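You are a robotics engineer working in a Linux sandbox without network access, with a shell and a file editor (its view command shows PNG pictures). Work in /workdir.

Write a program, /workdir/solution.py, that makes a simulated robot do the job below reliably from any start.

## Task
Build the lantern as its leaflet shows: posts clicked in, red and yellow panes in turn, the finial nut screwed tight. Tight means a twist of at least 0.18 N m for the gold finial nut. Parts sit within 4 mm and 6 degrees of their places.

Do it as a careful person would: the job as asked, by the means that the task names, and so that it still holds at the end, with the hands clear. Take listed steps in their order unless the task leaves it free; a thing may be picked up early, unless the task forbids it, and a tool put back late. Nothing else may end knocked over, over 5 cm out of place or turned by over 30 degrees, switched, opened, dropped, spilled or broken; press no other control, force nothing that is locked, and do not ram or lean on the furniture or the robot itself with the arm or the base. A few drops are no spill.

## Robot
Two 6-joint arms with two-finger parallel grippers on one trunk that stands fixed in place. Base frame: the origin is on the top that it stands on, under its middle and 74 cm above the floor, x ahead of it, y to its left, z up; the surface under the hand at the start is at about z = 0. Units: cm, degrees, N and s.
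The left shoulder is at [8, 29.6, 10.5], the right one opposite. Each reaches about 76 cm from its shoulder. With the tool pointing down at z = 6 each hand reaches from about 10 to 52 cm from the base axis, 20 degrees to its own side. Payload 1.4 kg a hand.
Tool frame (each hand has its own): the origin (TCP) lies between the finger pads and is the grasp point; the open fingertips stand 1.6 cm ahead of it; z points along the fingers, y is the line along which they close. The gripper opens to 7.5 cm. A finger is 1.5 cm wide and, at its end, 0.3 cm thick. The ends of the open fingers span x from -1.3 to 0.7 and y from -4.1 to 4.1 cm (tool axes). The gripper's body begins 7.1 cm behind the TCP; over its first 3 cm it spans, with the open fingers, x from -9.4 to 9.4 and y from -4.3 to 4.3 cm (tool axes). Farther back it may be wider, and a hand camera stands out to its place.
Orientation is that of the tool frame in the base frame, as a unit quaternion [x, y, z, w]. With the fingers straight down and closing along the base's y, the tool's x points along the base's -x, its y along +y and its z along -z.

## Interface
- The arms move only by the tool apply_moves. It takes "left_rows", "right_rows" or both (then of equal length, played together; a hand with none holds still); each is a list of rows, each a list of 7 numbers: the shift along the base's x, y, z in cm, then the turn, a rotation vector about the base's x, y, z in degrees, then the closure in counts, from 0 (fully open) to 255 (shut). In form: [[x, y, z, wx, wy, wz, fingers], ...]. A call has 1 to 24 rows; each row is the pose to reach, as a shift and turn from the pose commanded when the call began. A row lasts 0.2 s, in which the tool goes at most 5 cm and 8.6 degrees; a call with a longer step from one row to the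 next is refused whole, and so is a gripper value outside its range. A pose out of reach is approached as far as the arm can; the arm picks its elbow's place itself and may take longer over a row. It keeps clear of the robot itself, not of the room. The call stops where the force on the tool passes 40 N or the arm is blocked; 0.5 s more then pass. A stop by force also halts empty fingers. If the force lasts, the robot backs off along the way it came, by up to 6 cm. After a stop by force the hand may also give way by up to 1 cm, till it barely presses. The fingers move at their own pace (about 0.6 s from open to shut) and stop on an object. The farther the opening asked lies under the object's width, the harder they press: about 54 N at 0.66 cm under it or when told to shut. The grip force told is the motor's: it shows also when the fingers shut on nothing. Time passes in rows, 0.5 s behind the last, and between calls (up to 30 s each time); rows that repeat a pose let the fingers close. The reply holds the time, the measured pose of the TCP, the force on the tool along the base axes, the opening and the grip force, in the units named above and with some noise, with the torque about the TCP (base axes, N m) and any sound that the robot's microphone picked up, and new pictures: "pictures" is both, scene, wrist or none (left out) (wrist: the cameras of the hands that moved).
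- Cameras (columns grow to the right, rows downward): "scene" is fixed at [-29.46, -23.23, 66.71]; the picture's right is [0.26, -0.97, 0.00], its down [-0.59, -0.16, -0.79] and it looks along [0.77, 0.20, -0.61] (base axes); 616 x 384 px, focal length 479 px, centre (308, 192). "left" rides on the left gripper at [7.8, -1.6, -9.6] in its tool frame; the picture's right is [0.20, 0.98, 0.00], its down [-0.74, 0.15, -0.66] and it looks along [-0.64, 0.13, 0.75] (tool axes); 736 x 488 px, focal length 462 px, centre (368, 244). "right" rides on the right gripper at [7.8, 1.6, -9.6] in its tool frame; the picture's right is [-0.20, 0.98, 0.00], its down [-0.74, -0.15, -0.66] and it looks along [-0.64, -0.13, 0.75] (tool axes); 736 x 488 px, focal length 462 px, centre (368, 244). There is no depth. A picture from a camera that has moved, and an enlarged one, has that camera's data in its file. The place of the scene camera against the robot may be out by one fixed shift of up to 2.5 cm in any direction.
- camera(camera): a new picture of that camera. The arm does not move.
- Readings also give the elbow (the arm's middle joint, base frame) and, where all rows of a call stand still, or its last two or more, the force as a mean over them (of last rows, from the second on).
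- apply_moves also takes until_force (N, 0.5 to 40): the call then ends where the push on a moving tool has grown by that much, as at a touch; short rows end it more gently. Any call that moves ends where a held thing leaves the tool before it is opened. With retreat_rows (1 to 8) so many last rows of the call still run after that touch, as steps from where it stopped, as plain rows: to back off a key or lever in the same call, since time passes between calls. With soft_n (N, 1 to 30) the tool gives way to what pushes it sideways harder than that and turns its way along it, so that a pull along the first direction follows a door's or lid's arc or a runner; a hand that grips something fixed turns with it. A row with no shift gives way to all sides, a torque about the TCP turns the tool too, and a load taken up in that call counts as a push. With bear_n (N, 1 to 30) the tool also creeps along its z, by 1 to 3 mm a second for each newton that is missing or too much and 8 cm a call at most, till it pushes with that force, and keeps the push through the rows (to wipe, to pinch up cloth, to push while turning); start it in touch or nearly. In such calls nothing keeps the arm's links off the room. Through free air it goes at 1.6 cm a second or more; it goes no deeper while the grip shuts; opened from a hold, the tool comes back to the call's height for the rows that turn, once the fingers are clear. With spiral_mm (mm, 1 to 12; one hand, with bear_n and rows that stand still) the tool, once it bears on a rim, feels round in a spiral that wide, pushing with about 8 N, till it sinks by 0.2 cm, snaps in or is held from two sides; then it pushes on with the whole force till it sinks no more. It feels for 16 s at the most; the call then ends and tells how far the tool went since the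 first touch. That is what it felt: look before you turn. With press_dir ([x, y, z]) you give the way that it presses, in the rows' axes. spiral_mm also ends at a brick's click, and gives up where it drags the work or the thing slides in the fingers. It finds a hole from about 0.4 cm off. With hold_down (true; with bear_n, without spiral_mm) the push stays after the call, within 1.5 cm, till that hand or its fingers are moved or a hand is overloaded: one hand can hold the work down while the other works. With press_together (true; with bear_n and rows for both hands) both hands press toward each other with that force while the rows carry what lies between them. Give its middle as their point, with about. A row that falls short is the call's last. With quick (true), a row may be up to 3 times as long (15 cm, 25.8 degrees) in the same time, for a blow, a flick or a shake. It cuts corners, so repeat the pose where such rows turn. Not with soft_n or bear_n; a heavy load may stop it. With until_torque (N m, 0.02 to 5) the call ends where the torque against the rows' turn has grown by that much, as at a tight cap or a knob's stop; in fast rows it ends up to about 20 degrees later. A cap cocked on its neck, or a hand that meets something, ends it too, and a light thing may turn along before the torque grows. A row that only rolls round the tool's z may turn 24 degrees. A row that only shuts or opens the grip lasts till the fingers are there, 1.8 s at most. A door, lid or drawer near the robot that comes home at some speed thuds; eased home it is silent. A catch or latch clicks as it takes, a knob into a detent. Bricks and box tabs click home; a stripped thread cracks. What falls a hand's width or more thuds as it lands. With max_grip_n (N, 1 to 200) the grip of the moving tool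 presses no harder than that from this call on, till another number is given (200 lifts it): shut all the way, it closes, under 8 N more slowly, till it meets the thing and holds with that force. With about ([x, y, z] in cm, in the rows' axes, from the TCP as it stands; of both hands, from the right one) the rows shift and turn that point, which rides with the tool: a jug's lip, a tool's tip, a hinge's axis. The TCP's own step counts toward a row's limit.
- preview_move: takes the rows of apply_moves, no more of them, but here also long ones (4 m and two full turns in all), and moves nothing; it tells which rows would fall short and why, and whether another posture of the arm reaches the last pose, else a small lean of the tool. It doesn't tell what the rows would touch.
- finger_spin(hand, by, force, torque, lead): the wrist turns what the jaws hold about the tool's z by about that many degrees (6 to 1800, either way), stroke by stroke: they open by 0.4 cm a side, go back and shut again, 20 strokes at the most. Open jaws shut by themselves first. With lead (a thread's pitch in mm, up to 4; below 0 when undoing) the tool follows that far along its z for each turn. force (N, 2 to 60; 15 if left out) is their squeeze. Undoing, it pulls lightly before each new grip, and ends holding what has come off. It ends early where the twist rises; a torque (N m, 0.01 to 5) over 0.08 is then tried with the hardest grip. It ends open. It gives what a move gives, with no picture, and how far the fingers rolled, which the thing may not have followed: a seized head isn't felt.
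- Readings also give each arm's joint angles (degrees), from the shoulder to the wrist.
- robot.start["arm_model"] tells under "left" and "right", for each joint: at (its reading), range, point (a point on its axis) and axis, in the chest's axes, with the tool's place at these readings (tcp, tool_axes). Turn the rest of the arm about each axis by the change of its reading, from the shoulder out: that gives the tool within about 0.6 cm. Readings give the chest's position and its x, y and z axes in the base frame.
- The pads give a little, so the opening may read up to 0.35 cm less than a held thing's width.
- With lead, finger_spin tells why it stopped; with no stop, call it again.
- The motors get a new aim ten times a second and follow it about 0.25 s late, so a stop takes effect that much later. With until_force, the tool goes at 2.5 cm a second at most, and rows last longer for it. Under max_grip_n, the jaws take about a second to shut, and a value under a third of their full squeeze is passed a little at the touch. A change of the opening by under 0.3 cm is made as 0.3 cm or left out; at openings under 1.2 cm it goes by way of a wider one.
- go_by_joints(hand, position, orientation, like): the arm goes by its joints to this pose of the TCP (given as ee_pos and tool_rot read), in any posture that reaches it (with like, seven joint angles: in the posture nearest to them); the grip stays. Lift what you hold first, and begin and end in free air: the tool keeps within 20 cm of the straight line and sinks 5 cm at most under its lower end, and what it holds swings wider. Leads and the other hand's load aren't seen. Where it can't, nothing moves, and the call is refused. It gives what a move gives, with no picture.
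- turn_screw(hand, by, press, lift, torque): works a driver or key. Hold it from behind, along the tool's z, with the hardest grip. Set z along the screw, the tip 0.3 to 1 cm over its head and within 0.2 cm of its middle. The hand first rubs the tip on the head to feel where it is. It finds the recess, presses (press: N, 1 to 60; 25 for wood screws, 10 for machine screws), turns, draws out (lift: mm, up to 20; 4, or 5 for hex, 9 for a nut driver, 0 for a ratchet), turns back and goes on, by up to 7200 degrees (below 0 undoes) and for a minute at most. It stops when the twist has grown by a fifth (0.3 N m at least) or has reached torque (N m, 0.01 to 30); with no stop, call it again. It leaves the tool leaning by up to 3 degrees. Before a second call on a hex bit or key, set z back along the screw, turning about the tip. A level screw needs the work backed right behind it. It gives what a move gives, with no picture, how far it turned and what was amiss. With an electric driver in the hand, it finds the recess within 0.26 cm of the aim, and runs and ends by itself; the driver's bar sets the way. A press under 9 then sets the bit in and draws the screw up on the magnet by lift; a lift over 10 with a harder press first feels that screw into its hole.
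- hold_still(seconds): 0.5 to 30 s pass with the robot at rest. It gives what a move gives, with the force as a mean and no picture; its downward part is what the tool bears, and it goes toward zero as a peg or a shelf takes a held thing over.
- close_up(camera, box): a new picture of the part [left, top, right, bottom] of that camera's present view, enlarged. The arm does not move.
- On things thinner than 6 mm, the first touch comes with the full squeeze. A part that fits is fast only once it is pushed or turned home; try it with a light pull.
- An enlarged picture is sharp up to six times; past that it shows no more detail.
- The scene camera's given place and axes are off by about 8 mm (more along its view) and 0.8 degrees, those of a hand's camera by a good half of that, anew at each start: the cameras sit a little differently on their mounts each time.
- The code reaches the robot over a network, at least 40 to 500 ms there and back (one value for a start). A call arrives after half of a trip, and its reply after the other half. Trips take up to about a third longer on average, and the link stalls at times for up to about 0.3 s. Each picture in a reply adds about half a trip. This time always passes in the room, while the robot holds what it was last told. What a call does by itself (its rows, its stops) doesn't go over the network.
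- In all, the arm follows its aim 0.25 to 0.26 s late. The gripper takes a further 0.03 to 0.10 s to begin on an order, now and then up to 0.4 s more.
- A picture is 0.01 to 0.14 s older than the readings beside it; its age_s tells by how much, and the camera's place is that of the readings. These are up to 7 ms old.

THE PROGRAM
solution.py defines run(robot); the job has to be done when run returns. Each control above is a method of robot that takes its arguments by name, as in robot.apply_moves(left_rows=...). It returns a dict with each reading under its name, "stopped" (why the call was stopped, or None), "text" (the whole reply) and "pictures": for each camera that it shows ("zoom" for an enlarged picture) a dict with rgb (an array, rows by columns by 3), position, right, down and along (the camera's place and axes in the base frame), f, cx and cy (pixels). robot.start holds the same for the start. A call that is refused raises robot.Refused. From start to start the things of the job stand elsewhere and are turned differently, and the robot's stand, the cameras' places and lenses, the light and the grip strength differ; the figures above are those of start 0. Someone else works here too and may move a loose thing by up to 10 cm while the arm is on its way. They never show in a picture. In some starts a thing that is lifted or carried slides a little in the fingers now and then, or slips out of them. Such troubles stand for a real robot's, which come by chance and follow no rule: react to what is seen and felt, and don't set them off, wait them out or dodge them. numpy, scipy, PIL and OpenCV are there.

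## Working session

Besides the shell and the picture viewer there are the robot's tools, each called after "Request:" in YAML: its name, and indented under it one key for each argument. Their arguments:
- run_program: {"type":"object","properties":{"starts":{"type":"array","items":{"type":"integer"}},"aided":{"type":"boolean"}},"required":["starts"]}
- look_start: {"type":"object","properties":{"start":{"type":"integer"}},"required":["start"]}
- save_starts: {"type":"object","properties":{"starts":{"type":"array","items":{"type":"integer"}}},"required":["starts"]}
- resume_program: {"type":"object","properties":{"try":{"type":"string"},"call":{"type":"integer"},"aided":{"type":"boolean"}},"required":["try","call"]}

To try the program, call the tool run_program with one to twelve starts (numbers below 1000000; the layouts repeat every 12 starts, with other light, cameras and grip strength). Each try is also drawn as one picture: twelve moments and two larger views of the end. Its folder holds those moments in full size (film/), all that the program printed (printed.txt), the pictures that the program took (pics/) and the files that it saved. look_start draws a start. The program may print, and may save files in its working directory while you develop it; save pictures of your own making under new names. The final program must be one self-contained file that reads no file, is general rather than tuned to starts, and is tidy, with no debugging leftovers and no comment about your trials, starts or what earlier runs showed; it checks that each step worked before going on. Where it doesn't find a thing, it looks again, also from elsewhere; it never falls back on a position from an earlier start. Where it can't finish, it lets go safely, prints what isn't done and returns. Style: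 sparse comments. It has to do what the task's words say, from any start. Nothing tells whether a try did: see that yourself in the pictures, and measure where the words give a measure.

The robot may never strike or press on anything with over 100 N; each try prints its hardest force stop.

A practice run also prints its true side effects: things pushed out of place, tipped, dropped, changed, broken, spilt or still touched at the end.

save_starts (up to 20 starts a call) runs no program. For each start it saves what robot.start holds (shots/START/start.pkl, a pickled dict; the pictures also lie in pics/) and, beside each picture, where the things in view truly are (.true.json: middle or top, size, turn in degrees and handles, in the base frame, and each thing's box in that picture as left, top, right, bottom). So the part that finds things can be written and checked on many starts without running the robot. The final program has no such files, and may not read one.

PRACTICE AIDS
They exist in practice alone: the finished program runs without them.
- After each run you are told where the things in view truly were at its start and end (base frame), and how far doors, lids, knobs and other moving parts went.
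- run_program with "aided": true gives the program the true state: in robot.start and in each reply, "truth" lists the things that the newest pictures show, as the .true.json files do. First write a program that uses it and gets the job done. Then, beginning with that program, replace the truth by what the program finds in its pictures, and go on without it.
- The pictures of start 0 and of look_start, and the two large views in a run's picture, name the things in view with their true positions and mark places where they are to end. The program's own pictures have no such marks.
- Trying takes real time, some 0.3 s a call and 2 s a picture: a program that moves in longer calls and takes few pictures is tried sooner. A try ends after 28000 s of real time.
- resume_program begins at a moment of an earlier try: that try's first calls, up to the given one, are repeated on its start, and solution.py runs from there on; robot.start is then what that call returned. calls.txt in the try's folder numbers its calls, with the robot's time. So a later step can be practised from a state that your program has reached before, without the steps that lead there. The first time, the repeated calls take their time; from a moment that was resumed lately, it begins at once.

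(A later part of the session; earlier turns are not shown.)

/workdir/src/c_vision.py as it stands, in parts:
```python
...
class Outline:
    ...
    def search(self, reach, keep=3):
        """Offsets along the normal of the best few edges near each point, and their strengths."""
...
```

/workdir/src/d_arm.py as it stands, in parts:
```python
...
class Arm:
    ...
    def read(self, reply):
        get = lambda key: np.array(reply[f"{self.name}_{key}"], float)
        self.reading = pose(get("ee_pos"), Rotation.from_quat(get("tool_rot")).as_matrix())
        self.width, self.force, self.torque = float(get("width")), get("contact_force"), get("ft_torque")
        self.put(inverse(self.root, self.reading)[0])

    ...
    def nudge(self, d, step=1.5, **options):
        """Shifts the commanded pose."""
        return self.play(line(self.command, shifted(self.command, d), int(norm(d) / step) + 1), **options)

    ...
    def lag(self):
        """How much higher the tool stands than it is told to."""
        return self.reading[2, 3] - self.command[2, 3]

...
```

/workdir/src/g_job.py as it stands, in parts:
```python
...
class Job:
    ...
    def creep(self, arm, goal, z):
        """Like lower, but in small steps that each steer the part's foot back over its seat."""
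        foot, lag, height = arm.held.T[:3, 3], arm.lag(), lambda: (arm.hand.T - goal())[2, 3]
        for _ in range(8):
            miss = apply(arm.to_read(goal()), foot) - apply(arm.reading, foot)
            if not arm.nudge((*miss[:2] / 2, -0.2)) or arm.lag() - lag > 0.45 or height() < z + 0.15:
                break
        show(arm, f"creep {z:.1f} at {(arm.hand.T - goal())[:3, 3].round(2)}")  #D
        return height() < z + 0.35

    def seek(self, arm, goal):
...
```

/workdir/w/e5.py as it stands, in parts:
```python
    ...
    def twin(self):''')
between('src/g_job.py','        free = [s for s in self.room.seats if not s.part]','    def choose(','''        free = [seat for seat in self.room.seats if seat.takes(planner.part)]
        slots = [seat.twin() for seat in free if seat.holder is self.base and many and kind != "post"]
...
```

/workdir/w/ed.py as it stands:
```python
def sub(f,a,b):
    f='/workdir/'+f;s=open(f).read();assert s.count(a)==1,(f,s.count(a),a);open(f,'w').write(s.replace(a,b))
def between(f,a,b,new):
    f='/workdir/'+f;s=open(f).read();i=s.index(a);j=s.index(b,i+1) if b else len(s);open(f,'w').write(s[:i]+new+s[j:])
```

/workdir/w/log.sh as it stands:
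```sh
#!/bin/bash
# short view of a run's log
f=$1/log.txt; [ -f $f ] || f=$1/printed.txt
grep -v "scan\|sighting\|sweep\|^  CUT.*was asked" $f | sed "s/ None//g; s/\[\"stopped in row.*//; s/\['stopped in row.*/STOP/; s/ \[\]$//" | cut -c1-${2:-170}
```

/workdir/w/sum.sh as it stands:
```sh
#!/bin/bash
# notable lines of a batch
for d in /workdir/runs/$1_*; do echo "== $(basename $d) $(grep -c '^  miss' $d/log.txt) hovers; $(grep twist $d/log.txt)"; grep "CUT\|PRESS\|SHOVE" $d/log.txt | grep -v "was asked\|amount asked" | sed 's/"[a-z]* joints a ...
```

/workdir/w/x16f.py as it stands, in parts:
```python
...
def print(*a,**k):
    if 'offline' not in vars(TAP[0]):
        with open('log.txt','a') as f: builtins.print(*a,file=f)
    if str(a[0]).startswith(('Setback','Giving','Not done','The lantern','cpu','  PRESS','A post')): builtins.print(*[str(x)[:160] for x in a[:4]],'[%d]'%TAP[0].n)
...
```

Request:
run_program:
  starts: [375,376,377,378,379,380,381,382]

```text
start 375: the program ran to its end; ended at 1378 s after 926 calls; force stops 0; side effects: none; picture: runs/059_start375/film.png
truly, at the start (base frame, cm): lantern base middle [27.0, -8.0, 7.2], turned -124.0 degrees; red lantern pane middle [34.3, -26.3, 5.1], turned -93.0 degrees; yellow lantern pane middle [33.9, -34.9, 5.1], turned -93.0 degrees; red lantern pane middle [41.4, -35.3, 5.1], turned -93.0 degrees; yellow lantern pane middle [41.8, -26.7, 5.1], turned -93.0 degrees; red lantern pane middle [49.2, -27.0, 5.1], turned -93.0 degrees; yellow lantern pane middle [48.8, -35.6, 5.1], turned -93.0 degrees; ring light middle [51.3, 6.1, 2.2], turned 27.0 degrees; lantern roof middle [53.0, -11.0, 1.9], turned -90.0 degrees; lantern post middle [23.5, 23.6, 5.3], turned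 -85.0 degrees; lantern post middle [24.1, 16.7, 5.3], turned -85.0 degrees; lantern post middle [30.5, 24.2, 5.3], turned -85.0 degrees; lantern post middle [31.1, 17.2, 5.3], turned -85.0 degrees; lantern post middle [37.5, 24.8, 5.3], turned -85.0 degrees; lantern post middle [38.0, 17.8, 5.3], turned -85.0 degrees; gold finial nut middle [49.2, 13.9, 1.3], turned 10.0 degrees
truly, at the end (base frame, cm): lantern base middle [27.0, -7.5, 7.2], turned -126.0 degrees; lantern roof middle [26.9, -7.6, 11.6], turned -65.0 degrees; gold finial nut middle [27.0, -7.5, 15.3], turned -87.0 degrees; fork carton middle [31.0, 34.4, 2.8], turned -90.0 degrees; short gold divider middle [31.0, 38.4, 1.8], turned 0.0 degrees; post holder middle [30.8, 20.7, 1.0], turned -85.0 degrees; divider holder middle [38.5, 37.7, 0.7], turned -90.0 degrees; long gold divider middle [38.5, 41.9, 1.8], turned 0.0 degrees; pane holder middle [41.6, -31.0, 1.0], turned -93.0 degrees; short gold divider middle [46.0, 34.9, 1.8], turned 0.0 degrees; short gold divider middle [46.0, 38.4, 1.8], turned 0.0 degrees
The lantern is built. [926]
cpu 111 MB 243 [926]

start 376: the program ran to its end; ended at 1207 s after 791 calls; force stops 0; side effects: none; picture: runs/059_start376/film.png
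truly, at the start (base frame, cm): lantern base middle [23.4, -10.6, 7.2], turned 94.0 degrees; red lantern pane middle [29.9, -33.0, 5.1], turned -89.0 degrees; yellow lantern pane middle [30.0, -41.6, 5.1], turned -89.0 degrees; red lantern pane middle [37.5, -41.5, 5.1], turned -89.0 degrees; yellow lantern pane middle [37.4, -32.9, 5.1], turned -89.0 degrees; red lantern pane middle [44.9, -32.8, 5.1], turned -89.0 degrees; yellow lantern pane middle [45.0, -41.4, 5.1], turned -89.0 degrees; ring light middle [49.8, 14.5, 2.2], turned -154.0 degrees; lantern roof middle [47.8, -15.4, 1.9], turned -100.0 degrees; lantern post middle [26.4, 20.6, 5.3], turned -91.0 degrees; lantern post middle [26.3, 13.6, 5.3], turned -91.0 degrees; lantern post middle [33.4, 20.4, 5.3], turned -91.0 degrees; lantern post middle [33.3, 13.4, 5.3], turned -91.0 degrees; lantern post middle [40.4, 20.3, 5.3], turned -91.0 degrees; lantern post middle [40.3, 13.3, 5.3], turned -91.0 degrees; gold finial nut middle [44.3, 2.8, 1.3], turned 176.0 degrees
truly, at the end (base frame, cm): lantern base middle [22.8, -11.0, 7.2], turned 94.0 degrees; yellow lantern pane middle [19.4, -5.8, 5.7], turned 33.0 degrees; red lantern pane middle [25.5, -5.6, 5.7], turned -26.0 degrees; lantern roof middle [22.9, -10.9, 11.6], turned -87.0 degrees; lantern post middle [28.8, -7.0, 5.9], turned -137.0 degrees; lantern post middle [22.4, -3.8, 5.9], turned -97.0 degrees; gold finial nut middle [22.8, -11.0, 15.3], turned -27.0 degrees; fork carton middle [31.0, 29.4, 2.8], turned -90.0 degrees; short gold divider middle [31.0, 33.4, 1.8], turned 0.0 degrees; long gold divider middle [38.5, 36.9, 1.8], turned 0.0 degrees; pane holder middle [37.4, -37.2, 1.0], turned -89.0 degrees; divider holder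 middle [38.5, 32.7, 0.7], turned -90.0 degrees; post holder middle [33.4, 17.0, 1.0], turned -91.0 degrees; short gold divider middle [46.0, 29.9, 1.8], turned 0.0 degrees; short gold divider middle [46.0, 33.4, 1.8], turned 0.0 degrees; long red box middle [31.5, 58.4, 1.7], turned -90.0 degrees
The lantern is built. [791]
cpu 84 MB 251 [791]

start 377: the program ran to its end; ended at 1317 s after 834 calls; force stops 0; side effects: none; picture: runs/059_start377/film.png
truly, at the start (base frame, cm): lantern base middle [27.8, -14.5, 7.2], turned -59.0 degrees; red lantern pane middle [29.5, -32.2, 5.1], turned -96.0 degrees; yellow lantern pane middle [28.6, -40.7, 5.1], turned -96.0 degrees; red lantern pane middle [36.1, -41.5, 5.1], turned -96.0 degrees; yellow lantern pane middle [37.0, -32.9, 5.1], turned -96.0 degrees; red lantern pane middle [44.4, -33.7, 5.1], turned -96.0 degrees; yellow lantern pane middle [43.6, -42.3, 5.1], turned -96.0 degrees; ring light middle [44.5, 0.5, 2.2], turned 145.0 degrees; lantern roof middle [50.3, -14.6, 1.9], turned -95.0 degrees; lantern post middle [31.9, 20.8, 5.3], turned -94.0 degrees; lantern post middle [31.4, 13.9, 5.3], turned -94.0 degrees; lantern post middle [38.8, 20.3, 5.3], turned -94.0 degrees; lantern post middle [38.3, 13.4, 5.3], turned -94.0 degrees; lantern post middle [45.8, 19.8, 5.3], turned -94.0 degrees; lantern post middle [45.3, 12.9, 5.3], turned -94.0 degrees; gold finial nut middle [51.6, 6.2, 1.3], turned 145.0 degrees
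truly, at the end (base frame, cm): lantern base middle [27.1, -14.7, 7.2], turned -60.0 degrees; red lantern pane middle [21.7, -11.5, 5.7], turned 60.0 degrees; yellow lantern pane middle [27.2, -8.4, 5.7], turned 0.0 degrees; lantern roof middle [27.1, -14.6, 11.6], turned -120.0 degrees; lantern post middle [30.7, -8.4, 5.9], turned -131.0 degrees; lantern post middle [23.5, -8.4, 5.9], turned -130.0 degrees; lantern post middle [19.9, -14.6, 5.9], turned -151.0 degrees; gold finial nut middle [27.1, -14.7, 15.3], turned 88.0 degrees; fork carton middle [31.0, 29.4, 2.8], turned -90.0 degrees; short gold divider middle [31.0, 33.4, 1.8], turned 0.0 degrees; long gold divider middle [38.5, 36.9, 1.8], turned 0.0 degrees; divider holder middle [38.5, 32.7, 0.7], turned -90.0 degrees; pane holder middle [36.5, -37.2, 1.0], turned -96.0 degrees; short gold divider middle [46.0, 29.9, 1.8], turned 0.0 degrees; post holder middle [38.6, 16.9, 1.0], turned -94.0 degrees; short gold divider middle [46.0, 33.4, 1.8], turned 0.0 degrees
The lantern is built. [834]
cpu 88 MB 251 [834]

start 378: the program ran to its end; ended at 1177 s after 832 calls; force stops 1, the hardest at 44 N; side effects: none; picture: runs/059_start378/film.png
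truly, at the start (base frame, cm): lantern base middle [23.6, -12.6, 7.2], turned 23.0 degrees; red lantern pane middle [25.8, -32.8, 5.1], turned -89.0 degrees; yellow lantern pane middle [26.0, -41.4, 5.1], turned -89.0 degrees; red lantern pane middle [33.5, -41.2, 5.1], turned -89.0 degrees; yellow lantern pane middle [33.3, -32.6, 5.1], turned -89.0 degrees; red lantern pane middle [40.8, -32.4, 5.1], turned -89.0 degrees; yellow lantern pane middle [41.0, -41.0, 5.1], turned -89.0 degrees; ring light middle [51.6, -31.9, 2.2], turned -72.0 degrees; lantern roof middle [46.9, -13.1, 1.9], turned -94.0 degrees; lantern post middle [17.0, 21.3, 5.3], turned -99.0 degrees; lantern post middle [15.9, 14.4, 5.3], turned -99.0 degrees; lantern post middle [23.9, 20.3, 5.3], turned -99.0 degrees; lantern post middle [22.9, 13.3, 5.3], turned -99.0 degrees; lantern post middle [29.8, 12.3, 5.3], turned -99.0 degrees; gold finial nut middle [54.1, 9.7, 1.3], turned -113.0 degrees; short gold divider middle [41.0, 29.9, 1.8], turned 0.0 degrees
truly, at the end (base frame, cm): lantern base middle [23.2, -13.0, 7.2], turned 22.0 degrees; yellow lantern pane middle [20.9, -7.2, 5.7], turned 22.0 degrees; red lantern pane middle [17.1, -12.2, 5.7], turned 82.0 degrees; lantern roof middle [23.3, -13.0, 11.6], turned -97.0 degrees; lantern post middle [17.6, -8.6, 5.9], turned -170.0 degrees; lantern post middle [16.6, -15.7, 5.9], turned -160.0 degrees; lantern post middle [24.3, -5.9, 5.9], turned -117.0 degrees; gold finial nut middle [23.2, -13.0, 15.3], turned -112.0 degrees; fork carton middle [26.0, 29.4, 2.8], turned -90.0 degrees; short gold divider middle [26.0, 33.4, 1.8], turned 0.0 degrees; long gold divider middle [33.5, 36.9, 1.8], turned 0.0 degrees; divider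 holder middle [33.5, 32.7, 0.7], turned -90.0 degrees; pane holder middle [33.4, -36.9, 1.0], turned -89.0 degrees; short gold divider middle [41.0, 29.9, 1.8], turned 0.0 degrees; short gold divider middle [41.0, 33.4, 1.8], turned 0.0 degrees; post holder middle [23.4, 16.8, 1.0], turned -99.0 degrees
Setback: the roof slipped out of the fingers [604]
The lantern is built. [832]
cpu 76 MB 261 [832]

start 379: the program ran to its end; ended at 1379 s after 823 calls; force stops 0; side effects: none; picture: runs/059_start379/film.png
truly, at the start (base frame, cm): lantern base middle [32.0, -11.0, 7.2], turned -90.0 degrees; red lantern pane middle [36.1, -26.1, 5.1], turned -102.0 degrees; yellow lantern pane middle [34.3, -34.5, 5.1], turned -102.0 degrees; red lantern pane middle [41.7, -36.1, 5.1], turned -102.0 degrees; yellow lantern pane middle [43.5, -27.7, 5.1], turned -102.0 degrees; red lantern pane middle [50.8, -29.3, 5.1], turned -102.0 degrees; yellow lantern pane middle [49.0, -37.7, 5.1], turned -102.0 degrees; ring light middle [16.7, -4.5, 2.2], turned 152.0 degrees; lantern roof middle [50.7, -10.6, 1.9], turned -90.0 degrees; lantern post middle [29.2, 22.1, 5.3], turned -108.0 degrees; lantern post middle [27.0, 15.5, 5.3], turned -108.0 degrees; lantern post middle [35.8, 19.9, 5.3], turned -108.0 degrees; lantern post middle [33.6, 13.3, 5.3], turned -108.0 degrees; lantern post middle [42.5, 17.7, 5.3], turned -108.0 degrees; lantern post middle [40.2, 11.1, 5.3], turned -108.0 degrees; gold finial nut middle [54.6, 17.9, 1.3], turned -147.0 degrees
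truly, at the end (base frame, cm): lantern base middle [31.6, -11.2, 7.2], turned -91.0 degrees; red lantern pane middle [25.3, -11.1, 5.7], turned -91.0 degrees; lantern roof middle [31.7, -11.2, 11.6], turned -91.0 degrees; gold finial nut middle [31.6, -11.2, 15.3], turned -89.0 degrees; fork carton middle [31.0, 34.4, 2.8], turned -90.0 degrees; short gold divider middle [31.0, 38.4, 1.8], turned 0.0 degrees; divider holder middle [38.5, 37.7, 0.7], turned -90.0 degrees; long gold divider middle [38.5, 41.9, 1.8], turned 0.0 degrees; post holder middle [34.7, 16.6, 1.0], turned -109.0 degrees; pane holder middle [42.6, -31.9, 1.0], turned -102.0 degrees; short gold divider middle [46.0, 34.9, 1.8], turned 0.0 degrees; short gold divider middle [46.0, 38.4, 1.8], turned 0.0 degrees
The lantern is built. [823]
cpu 81 MB 252 [823]

start 380: the program ran to its end; ended at 1488 s after 915 calls; force stops 0; side effects: none; picture: runs/059_start380/film.png
truly, at the start (base frame, cm): lantern base middle [16.1, -10.5, 7.2], turned 90.0 degrees; red lantern pane middle [21.6, -29.4, 5.1], turned -82.0 degrees; yellow lantern pane middle [22.8, -37.9, 5.1], turned -82.0 degrees; red lantern pane middle [30.2, -36.9, 5.1], turned -82.0 degrees; yellow lantern pane middle [29.0, -28.4, 5.1], turned -82.0 degrees; red lantern pane middle [36.5, -27.3, 5.1], turned -82.0 degrees; yellow lantern pane middle [37.6, -35.9, 5.1], turned -82.0 degrees; ring light middle [9.9, 3.2, 2.2], turned -1.0 degrees; lantern roof middle [40.5, -5.7, 1.9], turned 174.0 degrees; lantern post middle [26.1, 22.0, 5.3], turned -78.0 degrees; lantern post middle [27.6, 15.1, 5.3], turned -78.0 degrees; lantern post middle [33.0, 23.4, 5.3], turned -78.0 degrees; lantern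 post middle [34.4, 16.6, 5.3], turned -78.0 degrees; lantern post middle [39.8, 24.9, 5.3], turned -78.0 degrees; lantern post middle [41.3, 18.1, 5.3], turned -78.0 degrees; gold finial nut middle [49.0, 12.4, 1.3], turned -16.0 degrees
truly, at the end (base frame, cm): lantern base middle [16.1, -10.6, 7.2], turned 91.0 degrees; yellow lantern pane middle [22.3, -10.4, 5.7], turned 91.0 degrees; red lantern pane middle [19.1, -5.1, 5.7], turned 151.0 degrees; red lantern pane middle [19.2, -15.7, 5.7], turned 31.0 degrees; yellow lantern pane middle [12.9, -5.2, 5.7], turned 31.0 degrees; lantern roof middle [16.1, -10.7, 11.6], turned -148.0 degrees; lantern post middle [22.4, -14.0, 5.9], turned -118.0 degrees; lantern post middle [15.9, -3.4, 5.9], turned -149.0 degrees; lantern post middle [22.2, -6.8, 5.9], turned -118.0 degrees; gold finial nut middle [16.1, -10.6, 15.3], turned -25.0 degrees; fork carton middle [21.0, 34.4, 2.8], turned -90.0 degrees; pane holder middle [29.6, -32.6, 1.0], turned -82.0 degrees; short gold divider middle [21.0, 38.4, 1.8], turned 0.0 degrees; short gold divider middle [36.0, 34.9, 1.8], turned 0.0 degrees; divider holder middle [28.5, 37.7, 0.7], turned -90.0 degrees; long gold divider middle [28.5, 41.9, 1.8], turned 0.0 degrees
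Setback: the roof is not seen where it was [605]
The lantern is built. [915]
cpu 161 MB 243 [915]

start 381: the program ran to its end; ended at 1239 s after 763 calls; force stops 0; side effects: none; picture: runs/059_start381/film.png
truly, at the start (base frame, cm): lantern base middle [20.9, -9.4, 7.2], turned -140.0 degrees; red lantern pane middle [23.7, -27.6, 5.1], turned -95.0 degrees; yellow lantern pane middle [23.0, -36.2, 5.1], turned -95.0 degrees; red lantern pane middle [30.5, -36.8, 5.1], turned -95.0 degrees; yellow lantern pane middle [31.2, -28.2, 5.1], turned -95.0 degrees; red lantern pane middle [38.6, -28.8, 5.1], turned -95.0 degrees; yellow lantern pane middle [37.9, -37.4, 5.1], turned -95.0 degrees; ring light middle [14.3, 9.7, 2.2], turned -109.0 degrees; lantern roof middle [46.7, -11.1, 1.9], turned -95.0 degrees; lantern post middle [28.2, 25.3, 5.3], turned -104.0 degrees; lantern post middle [26.5, 18.5, 5.3], turned -104.0 degrees; lantern post middle [35.0, 23.6, 5.3], turned -104.0 degrees; lantern post middle [33.3, 16.8, 5.3], turned -104.0 degrees; lantern post middle [41.8, 22.0, 5.3], turned -104.0 degrees; lantern post middle [40.1, 15.2, 5.3], turned -104.0 degrees; gold finial nut middle [51.4, 4.1, 1.3], turned -100.0 degrees
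truly, at the end (base frame, cm): lantern base middle [21.0, -9.4, 7.2], turned -141.0 degrees; red lantern pane middle [25.0, -14.2, 5.7], turned -141.0 degrees; yellow lantern pane middle [16.9, -4.4, 5.7], turned 39.0 degrees; red lantern pane middle [23.3, -3.3, 5.7], turned 159.0 degrees; yellow lantern pane middle [27.2, -8.4, 5.7], turned -81.0 degrees; lantern roof middle [21.1, -9.5, 11.6], turned -80.0 degrees; lantern post middle [26.6, -4.8, 5.9], turned -171.0 degrees; lantern post middle [14.3, -6.8, 5.9], turned 177.0 degrees; lantern post middle [27.7, -11.9, 5.9], turned -153.0 degrees; lantern post middle [19.8, -2.3, 5.9], turned -111.0 degrees; gold finial nut middle [21.0, -9.4, 15.3], turned 171.0 degrees; post holder middle [34.2, 20.2, 1.0], turned -104.0 degrees; divider holder middle [33.5, 37.7, 0.7], turned -90.0 degrees
The lantern is built. [763]
cpu 89 MB 248 [763]

start 382: the program ran to its end; ended at 1355 s after 970 calls; force stops 0; side effects: none; picture: runs/059_start382/film.png
truly, at the start (base frame, cm): lantern base middle [22.9, -9.8, 7.2], turned 79.0 degrees; red lantern pane middle [36.2, -27.3, 5.1], turned -96.0 degrees; yellow lantern pane middle [35.3, -35.9, 5.1], turned -96.0 degrees; red lantern pane middle [42.8, -36.7, 5.1], turned -96.0 degrees; yellow lantern pane middle [43.7, -28.1, 5.1], turned -96.0 degrees; red lantern pane middle [51.1, -28.9, 5.1], turned -96.0 degrees; yellow lantern pane middle [50.2, -37.4, 5.1], turned -96.0 degrees; ring light middle [57.2, 16.0, 2.2], turned 59.0 degrees; lantern roof middle [51.4, -9.0, 1.9], turned -85.0 degrees; lantern post middle [23.6, 24.0, 5.3], turned -115.0 degrees; lantern post middle [20.6, 17.6, 5.3], turned -115.0 degrees;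 lantern post middle [29.9, 21.0, 5.3], turned -115.0 degrees; lantern post middle [27.0, 14.7, 5.3], turned -115.0 degrees; lantern post middle [36.3, 18.1, 5.3], turned -115.0 degrees; lantern post middle [33.4, 11.7, 5.3], turned -115.0 degrees; gold finial nut middle [36.0, -7.7, 1.3], turned 101.0 degrees
truly, at the end (base frame, cm): lantern base middle [23.1, -9.3, 7.2], turned 77.0 degrees; red lantern pane middle [27.3, -4.8, 5.7], turned -43.0 degrees; lantern roof middle [23.1, -9.4, 11.6], turned -44.0 degrees; lantern post middle [30.0, -7.3, 5.9], turned -134.0 degrees; gold finial nut middle [23.1, -9.3, 15.3], turned -178.0 degrees; fork carton middle [31.0, 34.4, 2.8], turned -90.0 degrees; short gold divider middle [31.0, 38.4, 1.8], turned 0.0 degrees; post holder middle [28.5, 17.9, 1.0], turned -115.0 degrees; divider holder middle [38.5, 37.7, 0.7], turned -90.0 degrees; pane holder middle [43.2, -32.4, 1.0], turned -96.0 degrees; short gold divider middle [46.0, 34.9, 1.8], turned 0.0 degrees; short gold divider middle [46.0, 38.4, 1.8], turned 0.0 degrees
The lantern is built. [970]
cpu 129 MB 253 [970]
```

```bash
cd /workdir; w/sum.sh 059 | cut -c1-220 | head -40; w/log.sh runs/059_start378 210 | grep -n "Setback" -B16 -A25 | cut -c1-260 | head -60
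```

```text
== 059_start375 21 hovers; The nut's twist is 0.38 N m.
  CUT right 657 q [ 44.  -6. 108.  53.   1.  -4.] tcp [28.35 -7.64 14.26] F [-0.7  0.8  0.4] ['the right tool went since the first touch: [0.09, 0.08, -2.47]', 'stopped in row 2 (right hand): it sank and bears again, or 
== 059_start376 17 hovers; The nut's twist is 0.34 N m.
== 059_start377 16 hovers; The nut's twist is 0.32 N m.
== 059_start378 18 hovers; The nut's twist is 0.37 N m.
  CUT right 374 q [ 53. -22. 126.  59.  12. -26.] tcp [ 17.09 -12.42  11.02] F [-1.3 -4.2 11.2] ['stopped in row 2 (right hand): the force on the tool passed its limit at 44 N (the readings are from after the stop); the 
  CUT right 602 q [ 26.  17.  75.  59.   6. -10.] tcp [43.32 -9.96 17.62] F [ 0.3  0.  -0.1] ['stopped in row 5 (right hand): the held thing left the tool; the commanded pose is now the measured one']
  CUT right 650 q [ 46. -13. 112.  64.  -9.  30.] tcp [ 23.29 -12.29  14.15] F [1.1 1.5 3.4] ['the right tool went since the first touch: [0.13, 0.14, -2.45]', 'stopped in row 2 (right hand): it sank and bears again, or 
== 059_start379 20 hovers; The nut's twist is 0.33 N m.
== 059_start380 20 hovers; The nut's twist is 0.38 N m.
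== 059_start381 17 hovers; The nut's twist is 0.32 N m.
  CUT right 586 q [ 53. -13. 107.  67.  -9.  21.] tcp [21.43 -9.03 17.  ] F [ 0.8 -1.4  2. ] ['the right tool went since the first touch: [0.04, 0.16, -1.09]', 'stopped in row 2 (right hand): it sank and bears again, or 
  CUT right 587 q [ 54. -14. 113.  61.  -8.  21.] tcp [21.43 -8.82 14.48] F [0.3 1.6 2.3] ['the right tool went since the first touch: [-0.02, 0.2, -2.54]', 'stopped in row 2 (right hand): it sank and bears again, or is 
== 059_start382 25 hovers; The nut's twist is 0.32 N m.
196-  [558] closed right lag [ 1.  -0.7  1.6] F [-0.4  0.1 -0.6] tq [ 0.    0.01 -0.02] w 0.32
197-  watch 545 13.4 [[11. -1. 26.]] [-56.  -8. 112.  50. -17. -85.]
198-  [565] fix base: 0.86:47/0.99:82 all 0.91:350 | 0.77:201/0.96:46 all 0.82:573 palm(1.8,0.5) palm(0.7,0.3) yellow(1.8,0.2) base(0.1,0.3)
199-  [571] fix base: 1.00:43/0.87:23 all 0.91:390 | 0.76:167/0.92:51 all 0.80:531 | 0.95:151/0.98:125 all 0.90:667 palm(1.1,0.2) palm(1.8,0.5) yellow(1.7,0.8) base(0.4,0.1)
200-  miss [0.18 0.92]
201-  [582] creep 0.7 at [-0.1  -0.01  0.8 ] right lag [-0.9  0.6  2.6] F [ 1.8 -0.3  1.1] tq [0.01 0.03 0.03] w 0.32
202-  [583] lower -0.1 at [-0.02  0.02  0.01] right lag [-1.2  0.7  3.2] F [0.9 0.3 6.4] tq [-0.23  0.09  0.01] w 0.32
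203-  [587] fix base: 0.79:42 all 0.90:390 | 0.69:167 all 0.80:516 palm(1.2,0.4) palm(0.6,0.1) base(0.2,0.2)
204-  confirm yellow [ 0.95 57.92] 0.25 1.1
205-CHECKPOINT 587 t=727
206-ROOF  [ 23.6 -12.3   9.9] 12.2 right lean 20.0 20.0
207-  [591] glance roof: 0.95:76 all 0.95:76 palm(2.0,0.5) roof(0.0,0.1)
208-  [593] fix roof: 0.96:186 all 0.96:186 palm(1.3,0.4) roof(0.1,0.1)
209-  [596] fix roof: 0.88:215 all 0.88:215 palm(0.5,0.0) roof(0.3,0.1)
210-  [600] closed right lag [-1.1  0.5  2. ] F [3.1 0.4 3.1] tq [-0.02  0.12  0.03] w 3.71
211-  CUT right 602 q [ 26.  17.  75.  59.   6. -10.] tcp [43.32 -9.96 17.62] cam [ 32.87 -16.18  22.01] elbow [15.02, -25.69, 35.7] F [ 0.3  0.  -0.1] ["right joints allow a turn about the tool's z of: [130.0, -11
212:Setback: the roof slipped out of the fingers
213-  review base 0.77 [0.1 0.4] [0.7 0.9 0.9 0.9 1.  1.  1.  0.8 0.6 0.6 0.7 0.7 0.9 0.8]
214-  review pane rack 0.99 [0.1 0. ] [1.]
215-  review post rack 0.92 [0.2 0. ] [0.9]
216-  review nut 0.85 [0.2 0.2] [0.9]
217-  seat roof [ 23.64 -12.3    9.92] 0.03986632115490165
218-FOUND roof [ 46.5 -10.3   0. ] tilt 0 head -42
219-CHECKPOINT 627 t=802
220-ROOF  [ 23.6 -12.3   9.9] 12.2 right lean 20.0 20.0
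221-  [630] glance roof: 0.98:88 all 0.98:88 palm(1.7,0.4) roof(0.1,0.0)
222-  [632] fix roof: 0.93:198 all 0.93:198 palm(1.6,0.4) roof(0.0,0.0)
223-  [635] fix roof: 0.84:230 all 0.84:230 palm(0.8,0.1) roof(0.4,0.1)
224-  [637] closed right lag [1.4 0.7 1.6] F [-5.3 -2.2 -0.3] tq [-0.09 -0.18 -0.08] w 3.46
225-  watch 545 12.2 [[ 8. 18. 36.]] [-40. -20.  88.  77. -50.  -9.]
226-  [642] fix base: 0.00:0/0.85:210 all 0.85:210 | 0.55:68/0.86:152 all 0.83:435 palm(0.8,0.2) palm(0.1,0.7) roof(1.7,7.6) base(0.1,0.2)
227-  [647] fix base: 0.00:0/0.84:208 all 0.84:208 | 0.55:59/0.89:150 all 0.83:385 | 0.55:86/0.91:214 all 0.87:557 palm(0.3,0.1) palm(0.3,0.1) roof(0.1,0.1) base(0.3,0.1)
228-  miss [0.04 0.38]
229-  [648] lower 2.8 at [ 0.07 -0.06  2.84] right lag [-0.  -0.3  1.2] F [1.8 2.2 0.4] tq [-0.04  0.03  0.02] w 3.46
230-  [649] lower -0.1 at [ 0.03 -0.11  2.49] right lag [0. 0. 0.] F [-3.2 -2.6  0.1] tq [ 0.02 -0.03  0.  ] w 3.46 
231-  CUT right 650 q [ 46. -13. 112.  64.  -9.  30.] tcp [ 23.29 -12.29  14.15] cam [ 12.13 -13.84  20.49] elbow [3.39, -32.7, 36.3] F [1.1 1.5 3.4] ["right joints allow a turn about the tool's z of: [90.0, -160.0
232-  [650] seek at [0.12 0.11 0.03] right lag [0. 0. 0.] F [1.1 1.5 3.4] tq [0.08 0.23 0.02] w 3.46 ['the right tool went since the first touch: [0.13, 0.14, -2.45]', 'stopped in row 2 (right hand): it sank and be
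233-  [654] fix base: 0.00:0 all 0.84:187 | 0.53:45 all 0.86:280 palm(0.7,0.2) palm(1.0,0.2) base(0.1,0.0)
234-  confirm roof [  0.87 349.36] 0.15 0.5
235-CHECKPOINT 654 t=836
236-NUT DETOUR [42.  4.  0.] 5.1 left lean 35.0 39.0
237-  [659] glance nut: 0.99:106 all 0.99:106 palm(3.2,0.9) nut(2.7,1.3)
```

```bash
cd /workdir; w/log.sh runs/059_start378 210 | grep -n "CUT right 374" -B12 -A14 | cut -c1-300; w/log.sh runs/059_start380 210 | grep -n "Setback" -B6 -A12 | cut -c1-200
```

```text
115-  [323] fix pane rack: 0.82:107 all 0.94:327 palm(3.3,0.7) pane rack(0.3,0.1)
116-  [326] fix pane rack: 0.84:129 all 0.94:406 palm(0.3,0.1) pane rack(0.2,0.1)
117-  [330] closed right lag [ 1.1  0.1 -1.6] F [ 3.3 -0.3  2.7] tq [-0.01  0.07  0.01] w 0.32
118-  [334] glance base: 0.99:166/0.98:83 all 0.97:448 palm(1.1,0.3) red(1.0,0.2) base(0.0,0.0)
119-  watch 535 13.5 [[39.  8. 21.]] [-39.  -4. 107.  40. -45. 108.]
120-  [338] fix base: 0.95:193/0.95:82 all 0.93:607 | 0.95:129/0.98:51 all 0.92:467 palm(2.2,0.4) palm(1.6,0.3) red(1.3,0.1) base(0.2,0.0)
121-  [346] fix base: 0.90:199/0.88:48 all 0.90:565 | 0.90:123/0.97:33 all 0.87:425 | 0.93:201/0.99:82 all 0.86:650 palm(0.3,0.1) palm(0.2,0.1) red(0.5,0.4) base(0.2,0.1)
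122-  miss [0.14 0.64]
123-  [359] creep 0.7 at [-0.12 -0.1   1.18] right lag [-3.4 -2.9  7.5] F [-1.6 -5.  25.6] tq [0.13 0.04 0.04] w 0.32
124-  [364] fix base: 0.90:211/0.88:50 all 0.89:574 | 0.90:123/0.97:34 all 0.87:427 | 0.93:199/0.99:82 all 0.85:653 palm(0.4,0.2) palm(0.3,0.1) red(0.6,0.6) base(0.2,0.1)
125-  miss [0.07 0.38]
126-  [373] creep 0.7 at [-0.08 -0.14  1.03] right lag [-4.2 -5.1  8.3] F [-4.3 -8.4 30.3] tq [0.06 0.02 0.08] w 0.32
127:  CUT right 374 q [ 53. -22. 126.  59.  12. -26.] tcp [ 17.09 -12.42  11.02] cam [ 14.32 -23.39  17.27] elbow [1.22, -36.41, 34.89] F [-1.3 -4.2 11.2] ["right joints allow a turn about the tool's z of: [160.0, 
128-  [374] lower -0.1 at [-0.03 -0.    1.29] right lag [0. 0. 0.] F [-1.3 -4.2 11.2] tq [ 0.19 -0.07  0.01] w 0.32 STOP
129-  [380] fix base: 0.92:216/0.89:46 all 0.90:577 | 0.92:122/0.91:33 all 0.88:421 | 0.90:202/0.98:84 all 0.85:627 palm(0.1,0.1) palm(0.4,0.0) red(1.7,0.6) base(0.2,0.0)
130-  miss [0.2  0.53]
131-  [390] creep 0.7 at [-0.    0.07  1.39] right lag [-1.1 -2.1  0.9] F [-1.3 -3.3 16.8] tq [ 0.09 -0.04  0.02] w 0.32
132-  [395] fix base: 0.91:213/0.87:37 all 0.90:570 | 0.89:123/0.97:32 all 0.87:424 | 0.92:201/0.97:89 all 0.85:661 palm(0.4,0.1) palm(0.3,0.1) red(0.5,0.4) base(0.0,0.0)
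133-  miss [0.01 0.24]
134-  [403] creep 0.7 at [0.   0.01 0.71] right lag [-1.2 -1.4 -1.4] F [-0.7  1.2  1.4] tq [-0.04  0.02 -0.03] w 0.32
135-  [404] lower -0.1 at [-0.02  0.04  0.06] right lag [-1.4 -1.1 -0.3] F [0.7 1.9 7.6] tq [-0.29  0.08 -0.02] w 0.32
136-  [408] fix base: 0.90:199 all 0.93:575 | 0.92:121 all 0.86:422 palm(0.5,0.1) palm(0.5,0.1) base(0.1,0.0)
137-  confirm red [ 0.99 69.74] 0.06 0.7
138-CHECKPOINT 408 t=526
139-RED  [ 26.2 -18.    1.1] 10.3 right lean 15.0 15.0
140-  [413] fix pane rack: 0.82:169 all 0.91:390 palm(2.1,0.5) pane rack(0.2,0.1)
141-  [415] fix pane rack: 0.79:176 all 0.89:388 palm(0.3,0.0) pane rack(0.1,0.0)
214-  [599] fix base: 0.82:68 all 0.88:499 | 0.79:165 all 0.80:403 palm(0.9,0.2) palm(0.8,0.1) base(0.0,0.2)
215-  confirm yellow [ 0.83 69.66] 0.12 0.4
216-CHECKPOINT 599 t=858
217-ROOF  [ 17.  -10.8   9.9] 12.0 right lean 20.0 20.0
218-  [603] glance roof: 0.95:58 all 0.95:58 palm(5.3,0.4) roof(0.4,0.1)
219-  [605] fix roof: 0.04:192 all 0.04:192 palm(3.7,0.1) roof(0.3,0.0)
220:Setback: the roof is not seen where it was
221-  review base 0.76 [0.3 0.2] [0.7 0.9 1.  1.  1.  1.  1.  0.9 0.5 0.7 0.6 0.7 0.7 0.7]
222-  review pane rack 0.99 [0.2 0.1] [1.]
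223-  review post rack 0.94 [0.1 0.4] [1.]
224-  review roof 0.04 [1.  3.5] [0.]
225-  review nut 0.9 [0.1 0.1] [1.]
226-  seat roof [ 16.98 -10.51   9.88] 0.08707613137618184
227-FOUND roof [42.4  1.5 -0. ] tilt 0 head -23
228-CHECKPOINT 628 t=924
229-ROOF  [ 17.  -10.5   9.9] 12.0 right lean 20.0 20.0
230-  [631] glance roof: 0.97:125 all 0.97:125 palm(6.0,0.8) roof(0.3,0.0)
231-  [633] fix roof: 0.91:198 all 0.91:198 palm(5.2,0.5) roof(0.2,0.2)
232-  [636] fix roof: 0.88:216 all 0.88:216 palm(1.5,0.1) roof(0.8,0.2)
```

```bash
cd /workdir; cat > w/t89.py <<'E'
import re,glob,sys,numpy as np
rows=[]
for f in sorted(glob.glob('runs/0[45][0-9]_start*/log.txt')):
    L=open(f).read().split('\n')
    for i,l in enumerate(L):
        m=re.search(r'creep (\S+) at \[(.*?)\] (\w+) lag \[(.*?)\] F \[(.*?)\]',l)
        if m:
            h=float(m[2].split()[2]);lag=float(m[4].split()[2]);F=np.array(m[5].split(),float)
            nx=[x for x in L[i+1:i+3] if 'lower -0.1' in x];h2=np.nan
            if nx: h2=float(re.search(r'at \[(.*?)\]',nx[0])[1].split()[2])
            rows.append((h,lag,F[2],h2,f[5:17]))
A=np.array([r[:4] for r in rows]);print(len(A))
ok=A[:,3]<0.5;print('in',ok.sum(),'F pct',np.percentile(A[ok,2],[50,90,97,99,100]).round(1),'lag',np.percentile(A[ok,1],[50,90,97,99,100]).round(1),'h',np.percentile(A[ok,0],[50,90,97,99,100]).round(2))
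miss=np.isnan(A[:,3]);print('miss',miss.sum(),'F',np.percentile(A[miss,2],[0,10,50,90,100]).round(1),'h',np.percentile(A[miss,0],[0,10,50,90,100]).round(2))
print('false go',[r for r in rows if r[3]>=0.5])
print('in with F>10',[r for r in rows if r[3]<0.5 and r[2]>10])
E
python3 w/t89.py
```

```text
511
in 288 F pct [1.4 2.1 2.6 2.9 3.2] lag [1.6 2.7 3.3 3.5 5.8] h [0.76 0.83 0.84 0.85 0.85]
miss 218 F [-0.2  1.4 12.6 20.2 26. ] h [0.56 0.8  1.36 1.53 1.81]
false go [(0.97, 6.8, np.float64(24.9), 1.15, '056_start364'), (1.03, 0.5, np.float64(19.5), 1.15, '056_start364'), (1.0, 0.4, np.float64(22.6), 1.17, '056_start364'), (1.03, 5.6, np.float64(23.7), 1.09, '056_start364'), (1.03, 8.3, np.float64(30.3), 1.29, '059_start378')]
in with F>10 []
```

```bash
cd /workdir; cat >> w/t89.py <<'E'
print('low-force misses',[(r[0],r[1],float(r[2]),r[4]) for r in rows if np.isnan(r[3]) and r[2]<5])
E
python3 w/t89.py | tail -1 | cut -c1-2500; python3 - <<'E'
import sys
sys.path.insert(0,'w')
from ed import *
sub('g_job.py' if False else 'src/g_job.py','''            if not arm.nudge((*miss[:2] / 2, -0.2)) or arm.lag() - lag > 0.45 or height() < z + 0.15:
                break
''','''            bears = not arm.nudge((*miss[:2] / 2, -0.2)) or arm.force[2] > 14
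            if bears or arm.lag() - lag > 0.45 or height() < z + 0.15:
                break
''')
sub('src/g_job.py','''        return height() < z + 0.35
''','''        return not bears and height() < z + 0.35
''')
E
grep -n "def creep" -A12 src/g_job.py
```

```text
low-force misses [(0.82, 2.2, 1.2, '054_start351'), (0.73, 1.8, -0.1, '054_start351'), (0.72, 2.0, 0.2, '054_start351'), (0.66, 1.9, 1.2, '054_start351'), (0.77, 2.2, 2.2, '054_start351'), (0.67, 1.7, 2.0, '054_start351'), (0.81, 1.6, 1.0, '054_start351'), (0.8, 1.8, 0.3, '054_start351'), (0.67, 1.9, 0.4, '054_start351'), (0.82, 1.5, 1.2, '054_start351'), (0.7, 2.1, 1.1, '054_start351'), (0.84, 1.3, 1.2, '054_start351'), (0.82, 1.8, 1.4, '054_start351'), (0.71, 1.8, 1.9, '054_start351'), (0.65, 1.2, 1.4, '054_start351'), (0.76, 1.7, 1.1, '054_start351'), (0.7, 1.1, 1.7, '054_start351'), (0.7, 1.5, 0.4, '054_start351'), (0.77, 1.1, 2.0, '054_start351'), (0.73, 1.2, 1.4, '055_start351'), (0.83, 1.6, 2.1, '055_start351'), (0.77, 1.4, 1.3, '055_start351'), (0.82, 1.8, 1.4, '055_start351'), (0.76, 2.2, -0.2, '055_start351'), (0.81, 2.1, 1.1, '055_start351'), (0.8, 1.3, 0.5, '055_start351'), (0.56, 1.5, 1.2, '055_start351'), (0.78, 2.3, 1.9, '055_start351'), (0.77, 1.4, 1.3, '055_start351'), (0.77, 1.5, 0.9, '055_start351'), (0.81, 1.0, 0.9, '055_start351'), (0.81, 1.5, 1.6, '055_start351'), (0.71, 0.6, 1.3, '055_start351'), (1.41, 6.7, 4.8, '056_start358'), (1.45, 6.5, 4.8, '056_start358'), (1.45, 6.5, 4.8, '056_start358'), (1.49, 6.8, 3.8, '056_start358'), (1.52, 6.0, 4.6, '056_start358'), (1.56, 5.3, 3.3, '056_start358'), (1.65, 7.3, 3.4, '056_start358'), (1.58, 6.0, 3.9, '056_start358'), (1.48, 7.1, 4.4, '057_start358'), (1.49, 7.4, 4.5, '057_start358'), (1.5, 8.3, 4.7, '057_start358'), (1.55, 7.5, 4.7, '057_start358'),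 (1.5, 7.0, 3.4, '057_start358'), (1.54, 5.4, 3.5, '057_start358'), (1.35, 6.7, 4.4, '057_start358'), (1.28, 6.0, 2.9, '057_start358'), (1.4, 4.3, 3.5, '057_start358'), (1.44, 5.9, 4.8, '058_start358')]
292:    def creep(self, arm, goal, z):
293-        """Like lower, but in small steps that each steer the part's foot back over its seat."""
294-        foot, lag, height = arm.held.T[:3, 3], arm.lag(), lambda: (arm.hand.T - goal())[2, 3]
295-        for _ in range(8):
296-            miss = apply(arm.to_read(goal()), foot) - apply(arm.reading, foot)
297-            bears = not arm.nudge((*miss[:2] / 2, -0.2)) or arm.force[2] > 14
298-            if bears or arm.lag() - lag > 0.45 or height() < z + 0.15:
299-                break
300-        show(arm, f"creep {z:.1f} at {(arm.hand.T - goal())[:3, 3].round(2)}")  #D
301-        return not bears and height() < z + 0.35
302-
303-    def seek(self, arm, goal):
304-        """Feels round for the rod with a part that hangs on it, for as long as the part sinks; tells whether it is down."""
```

```bash
cd /workdir; cat w/x13.py; echo ------; cat w/x15.py; echo -----; cat w/x14.py; grep -h "slipped out" runs/0[3-5][0-9]_start*/log.txt | sort | uniq -c; grep -l "slipped out" runs/04[2-9]_start*/log.txt runs/05*_start*/log.txt
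```

```text
# drops: let go of some parts part-way along the first carry
_rng=np.random.default_rng(int(time.time()*1000)%100000)
COUNT=Counter();WHEN={'post':(2,6),'red':(2,),'yellow':(2,)};ARMED=[None]
_take=Job.take
def take(self,part,plan):
    _take(self,part,plan);COUNT[part.kind]+=1
    ARMED[0]=_rng.random() if COUNT[part.kind] in WHEN.get(part.kind,()) and plan.hold.use!='fallen' else None
Job.take=take
_play=Arm.play
def play(self,poses,**o):
    if ARMED[0] is not None and self.held and traceback.extract_stack()[-2].name=='travel':
        u,ARMED[0]=ARMED[0],None;poses=list(poses);_play(self,poses[:max(1,int(u*len(poses)+1))])
        part,self.held=self.held,None;print('DROP',part.kind,part.place.round(1));self.room.lose(part);SEEN.clear();self.jaws(self.span+1.5);self.robot.hold_still(seconds=1.5)
        raise Trouble('test drop')
    return _play(self,poses,**o)
Arm.play=play
_seats=lantern_seats
def lantern_seats(base,arms): return _seats(base,arms)[:13]
------
# drops the ring, tilted, a few times before it may go on the rod
_rng=np.random.default_rng(int(time.time()*1000)%100000);LEFT=[1]
_put=Job.put
def put(self,part,plan):
    if plan.seat is not self.steps[0] or not LEFT[0]: return _put(self,part,plan)
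    LEFT[0]-=1;arm=plan.arm;self.park(self.room.other(arm))
    q=_rng.uniform(*EASY,(60000,6));W=arm.true(q)[0]@part.T;S=np.array(Planner(self.room,part).free_spots(6))
    ok=(cdist(W[:,:2,3],S[:,:2]).min(1)<7)&(W[:,2,3]<15)&(W[:,2,2]<.65)&(W[:,2,2]>-.2);q=q[ok];q=q[arm.clearance(q)>2]
    arm.travel_to_one(arm.true(q)[0]);arm.held=None;print('DROP',part.place.round(1),part.axis.round(2));self.room.lose(part);SEEN.clear();arm.jaws(6.5);self.robot.hold_still(seconds=3)
    raise Trouble('test drop')
Job.put=put
_search=Survey.search
def search(sv,thing,again):
    if sv.begun: keep_heap(sv,thing.kind,thing.place)
    return _search(sv,thing,again)
Survey.search=search

_choose=Job.choose;NOWAY=[0]
def choose(self,seat):
    NOWAY[0]+=1
    if NOWAY[0]>5: checkpoint(self);print('Giving up (harness)');raise Done()
    m=_choose(self,seat)
    if m: NOWAY[0]=0
    return m
Job.choose=choose
-----
# drops the ring, tilted, a few times before it may go on the rod
_rng=np.random.default_rng(int(time.time()*1000)%100000);LEFT=[3]
_put=Job.put
def put(self,part,plan):
    if plan.seat is not self.steps[0] or not LEFT[0]: return _put(self,part,plan)
    LEFT[0]-=1;arm=plan.arm;self.park(self.room.other(arm))
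    q=_rng.uniform(*EASY,(60000,6));W=arm.true(q)[0]@part.T;S=np.array(Planner(self.room,part).free_spots(6))
    ok=(cdist(W[:,:2,3],S[:,:2]).min(1)<7)&(W[:,2,3]<15)&(W[:,2,2]<.65)&(W[:,2,2]>-.2);q=q[ok];q=q[arm.clearance(q)>2]
    arm.travel_to_one(arm.true(q)[0]);arm.held=None;print('DROP',part.place.round(1),part.axis.round(2));self.room.lose(part);SEEN.clear();arm.jaws(6.5);self.robot.hold_still(seconds=3)
    raise Trouble('test drop')
Job.put=put
_seats=lantern_seats
def lantern_seats(base,arms): return _seats(base,arms)[:1]
_search=Survey.search
def search(sv,thing,again):
    if sv.begun: keep_heap(sv,thing.kind,thing.place)
    return _search(sv,thing,again)
Survey.search=search
      1 Setback the nut slipped out of the fingers
      8 Setback: the nut slipped out of the fingers
      2 Setback: the post slipped out of the fingers
      1 Setback: the red slipped out of the fingers
      5 Setback: the ring slipped out of the fingers
      1 Setback: the roof slipped out of the fingers
      1 Setback: the yellow slipped out of the fingers
runs/044_start320/log.txt
runs/044_start324/log.txt
runs/045_start333/log.txt
runs/046_start338/log.txt
runs/046_start340/log.txt
runs/052_start352/log.txt
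runs/052_start353/log.txt
runs/056_start361/log.txt
runs/058_start369/log.txt
runs/059_start378/log.txt
```

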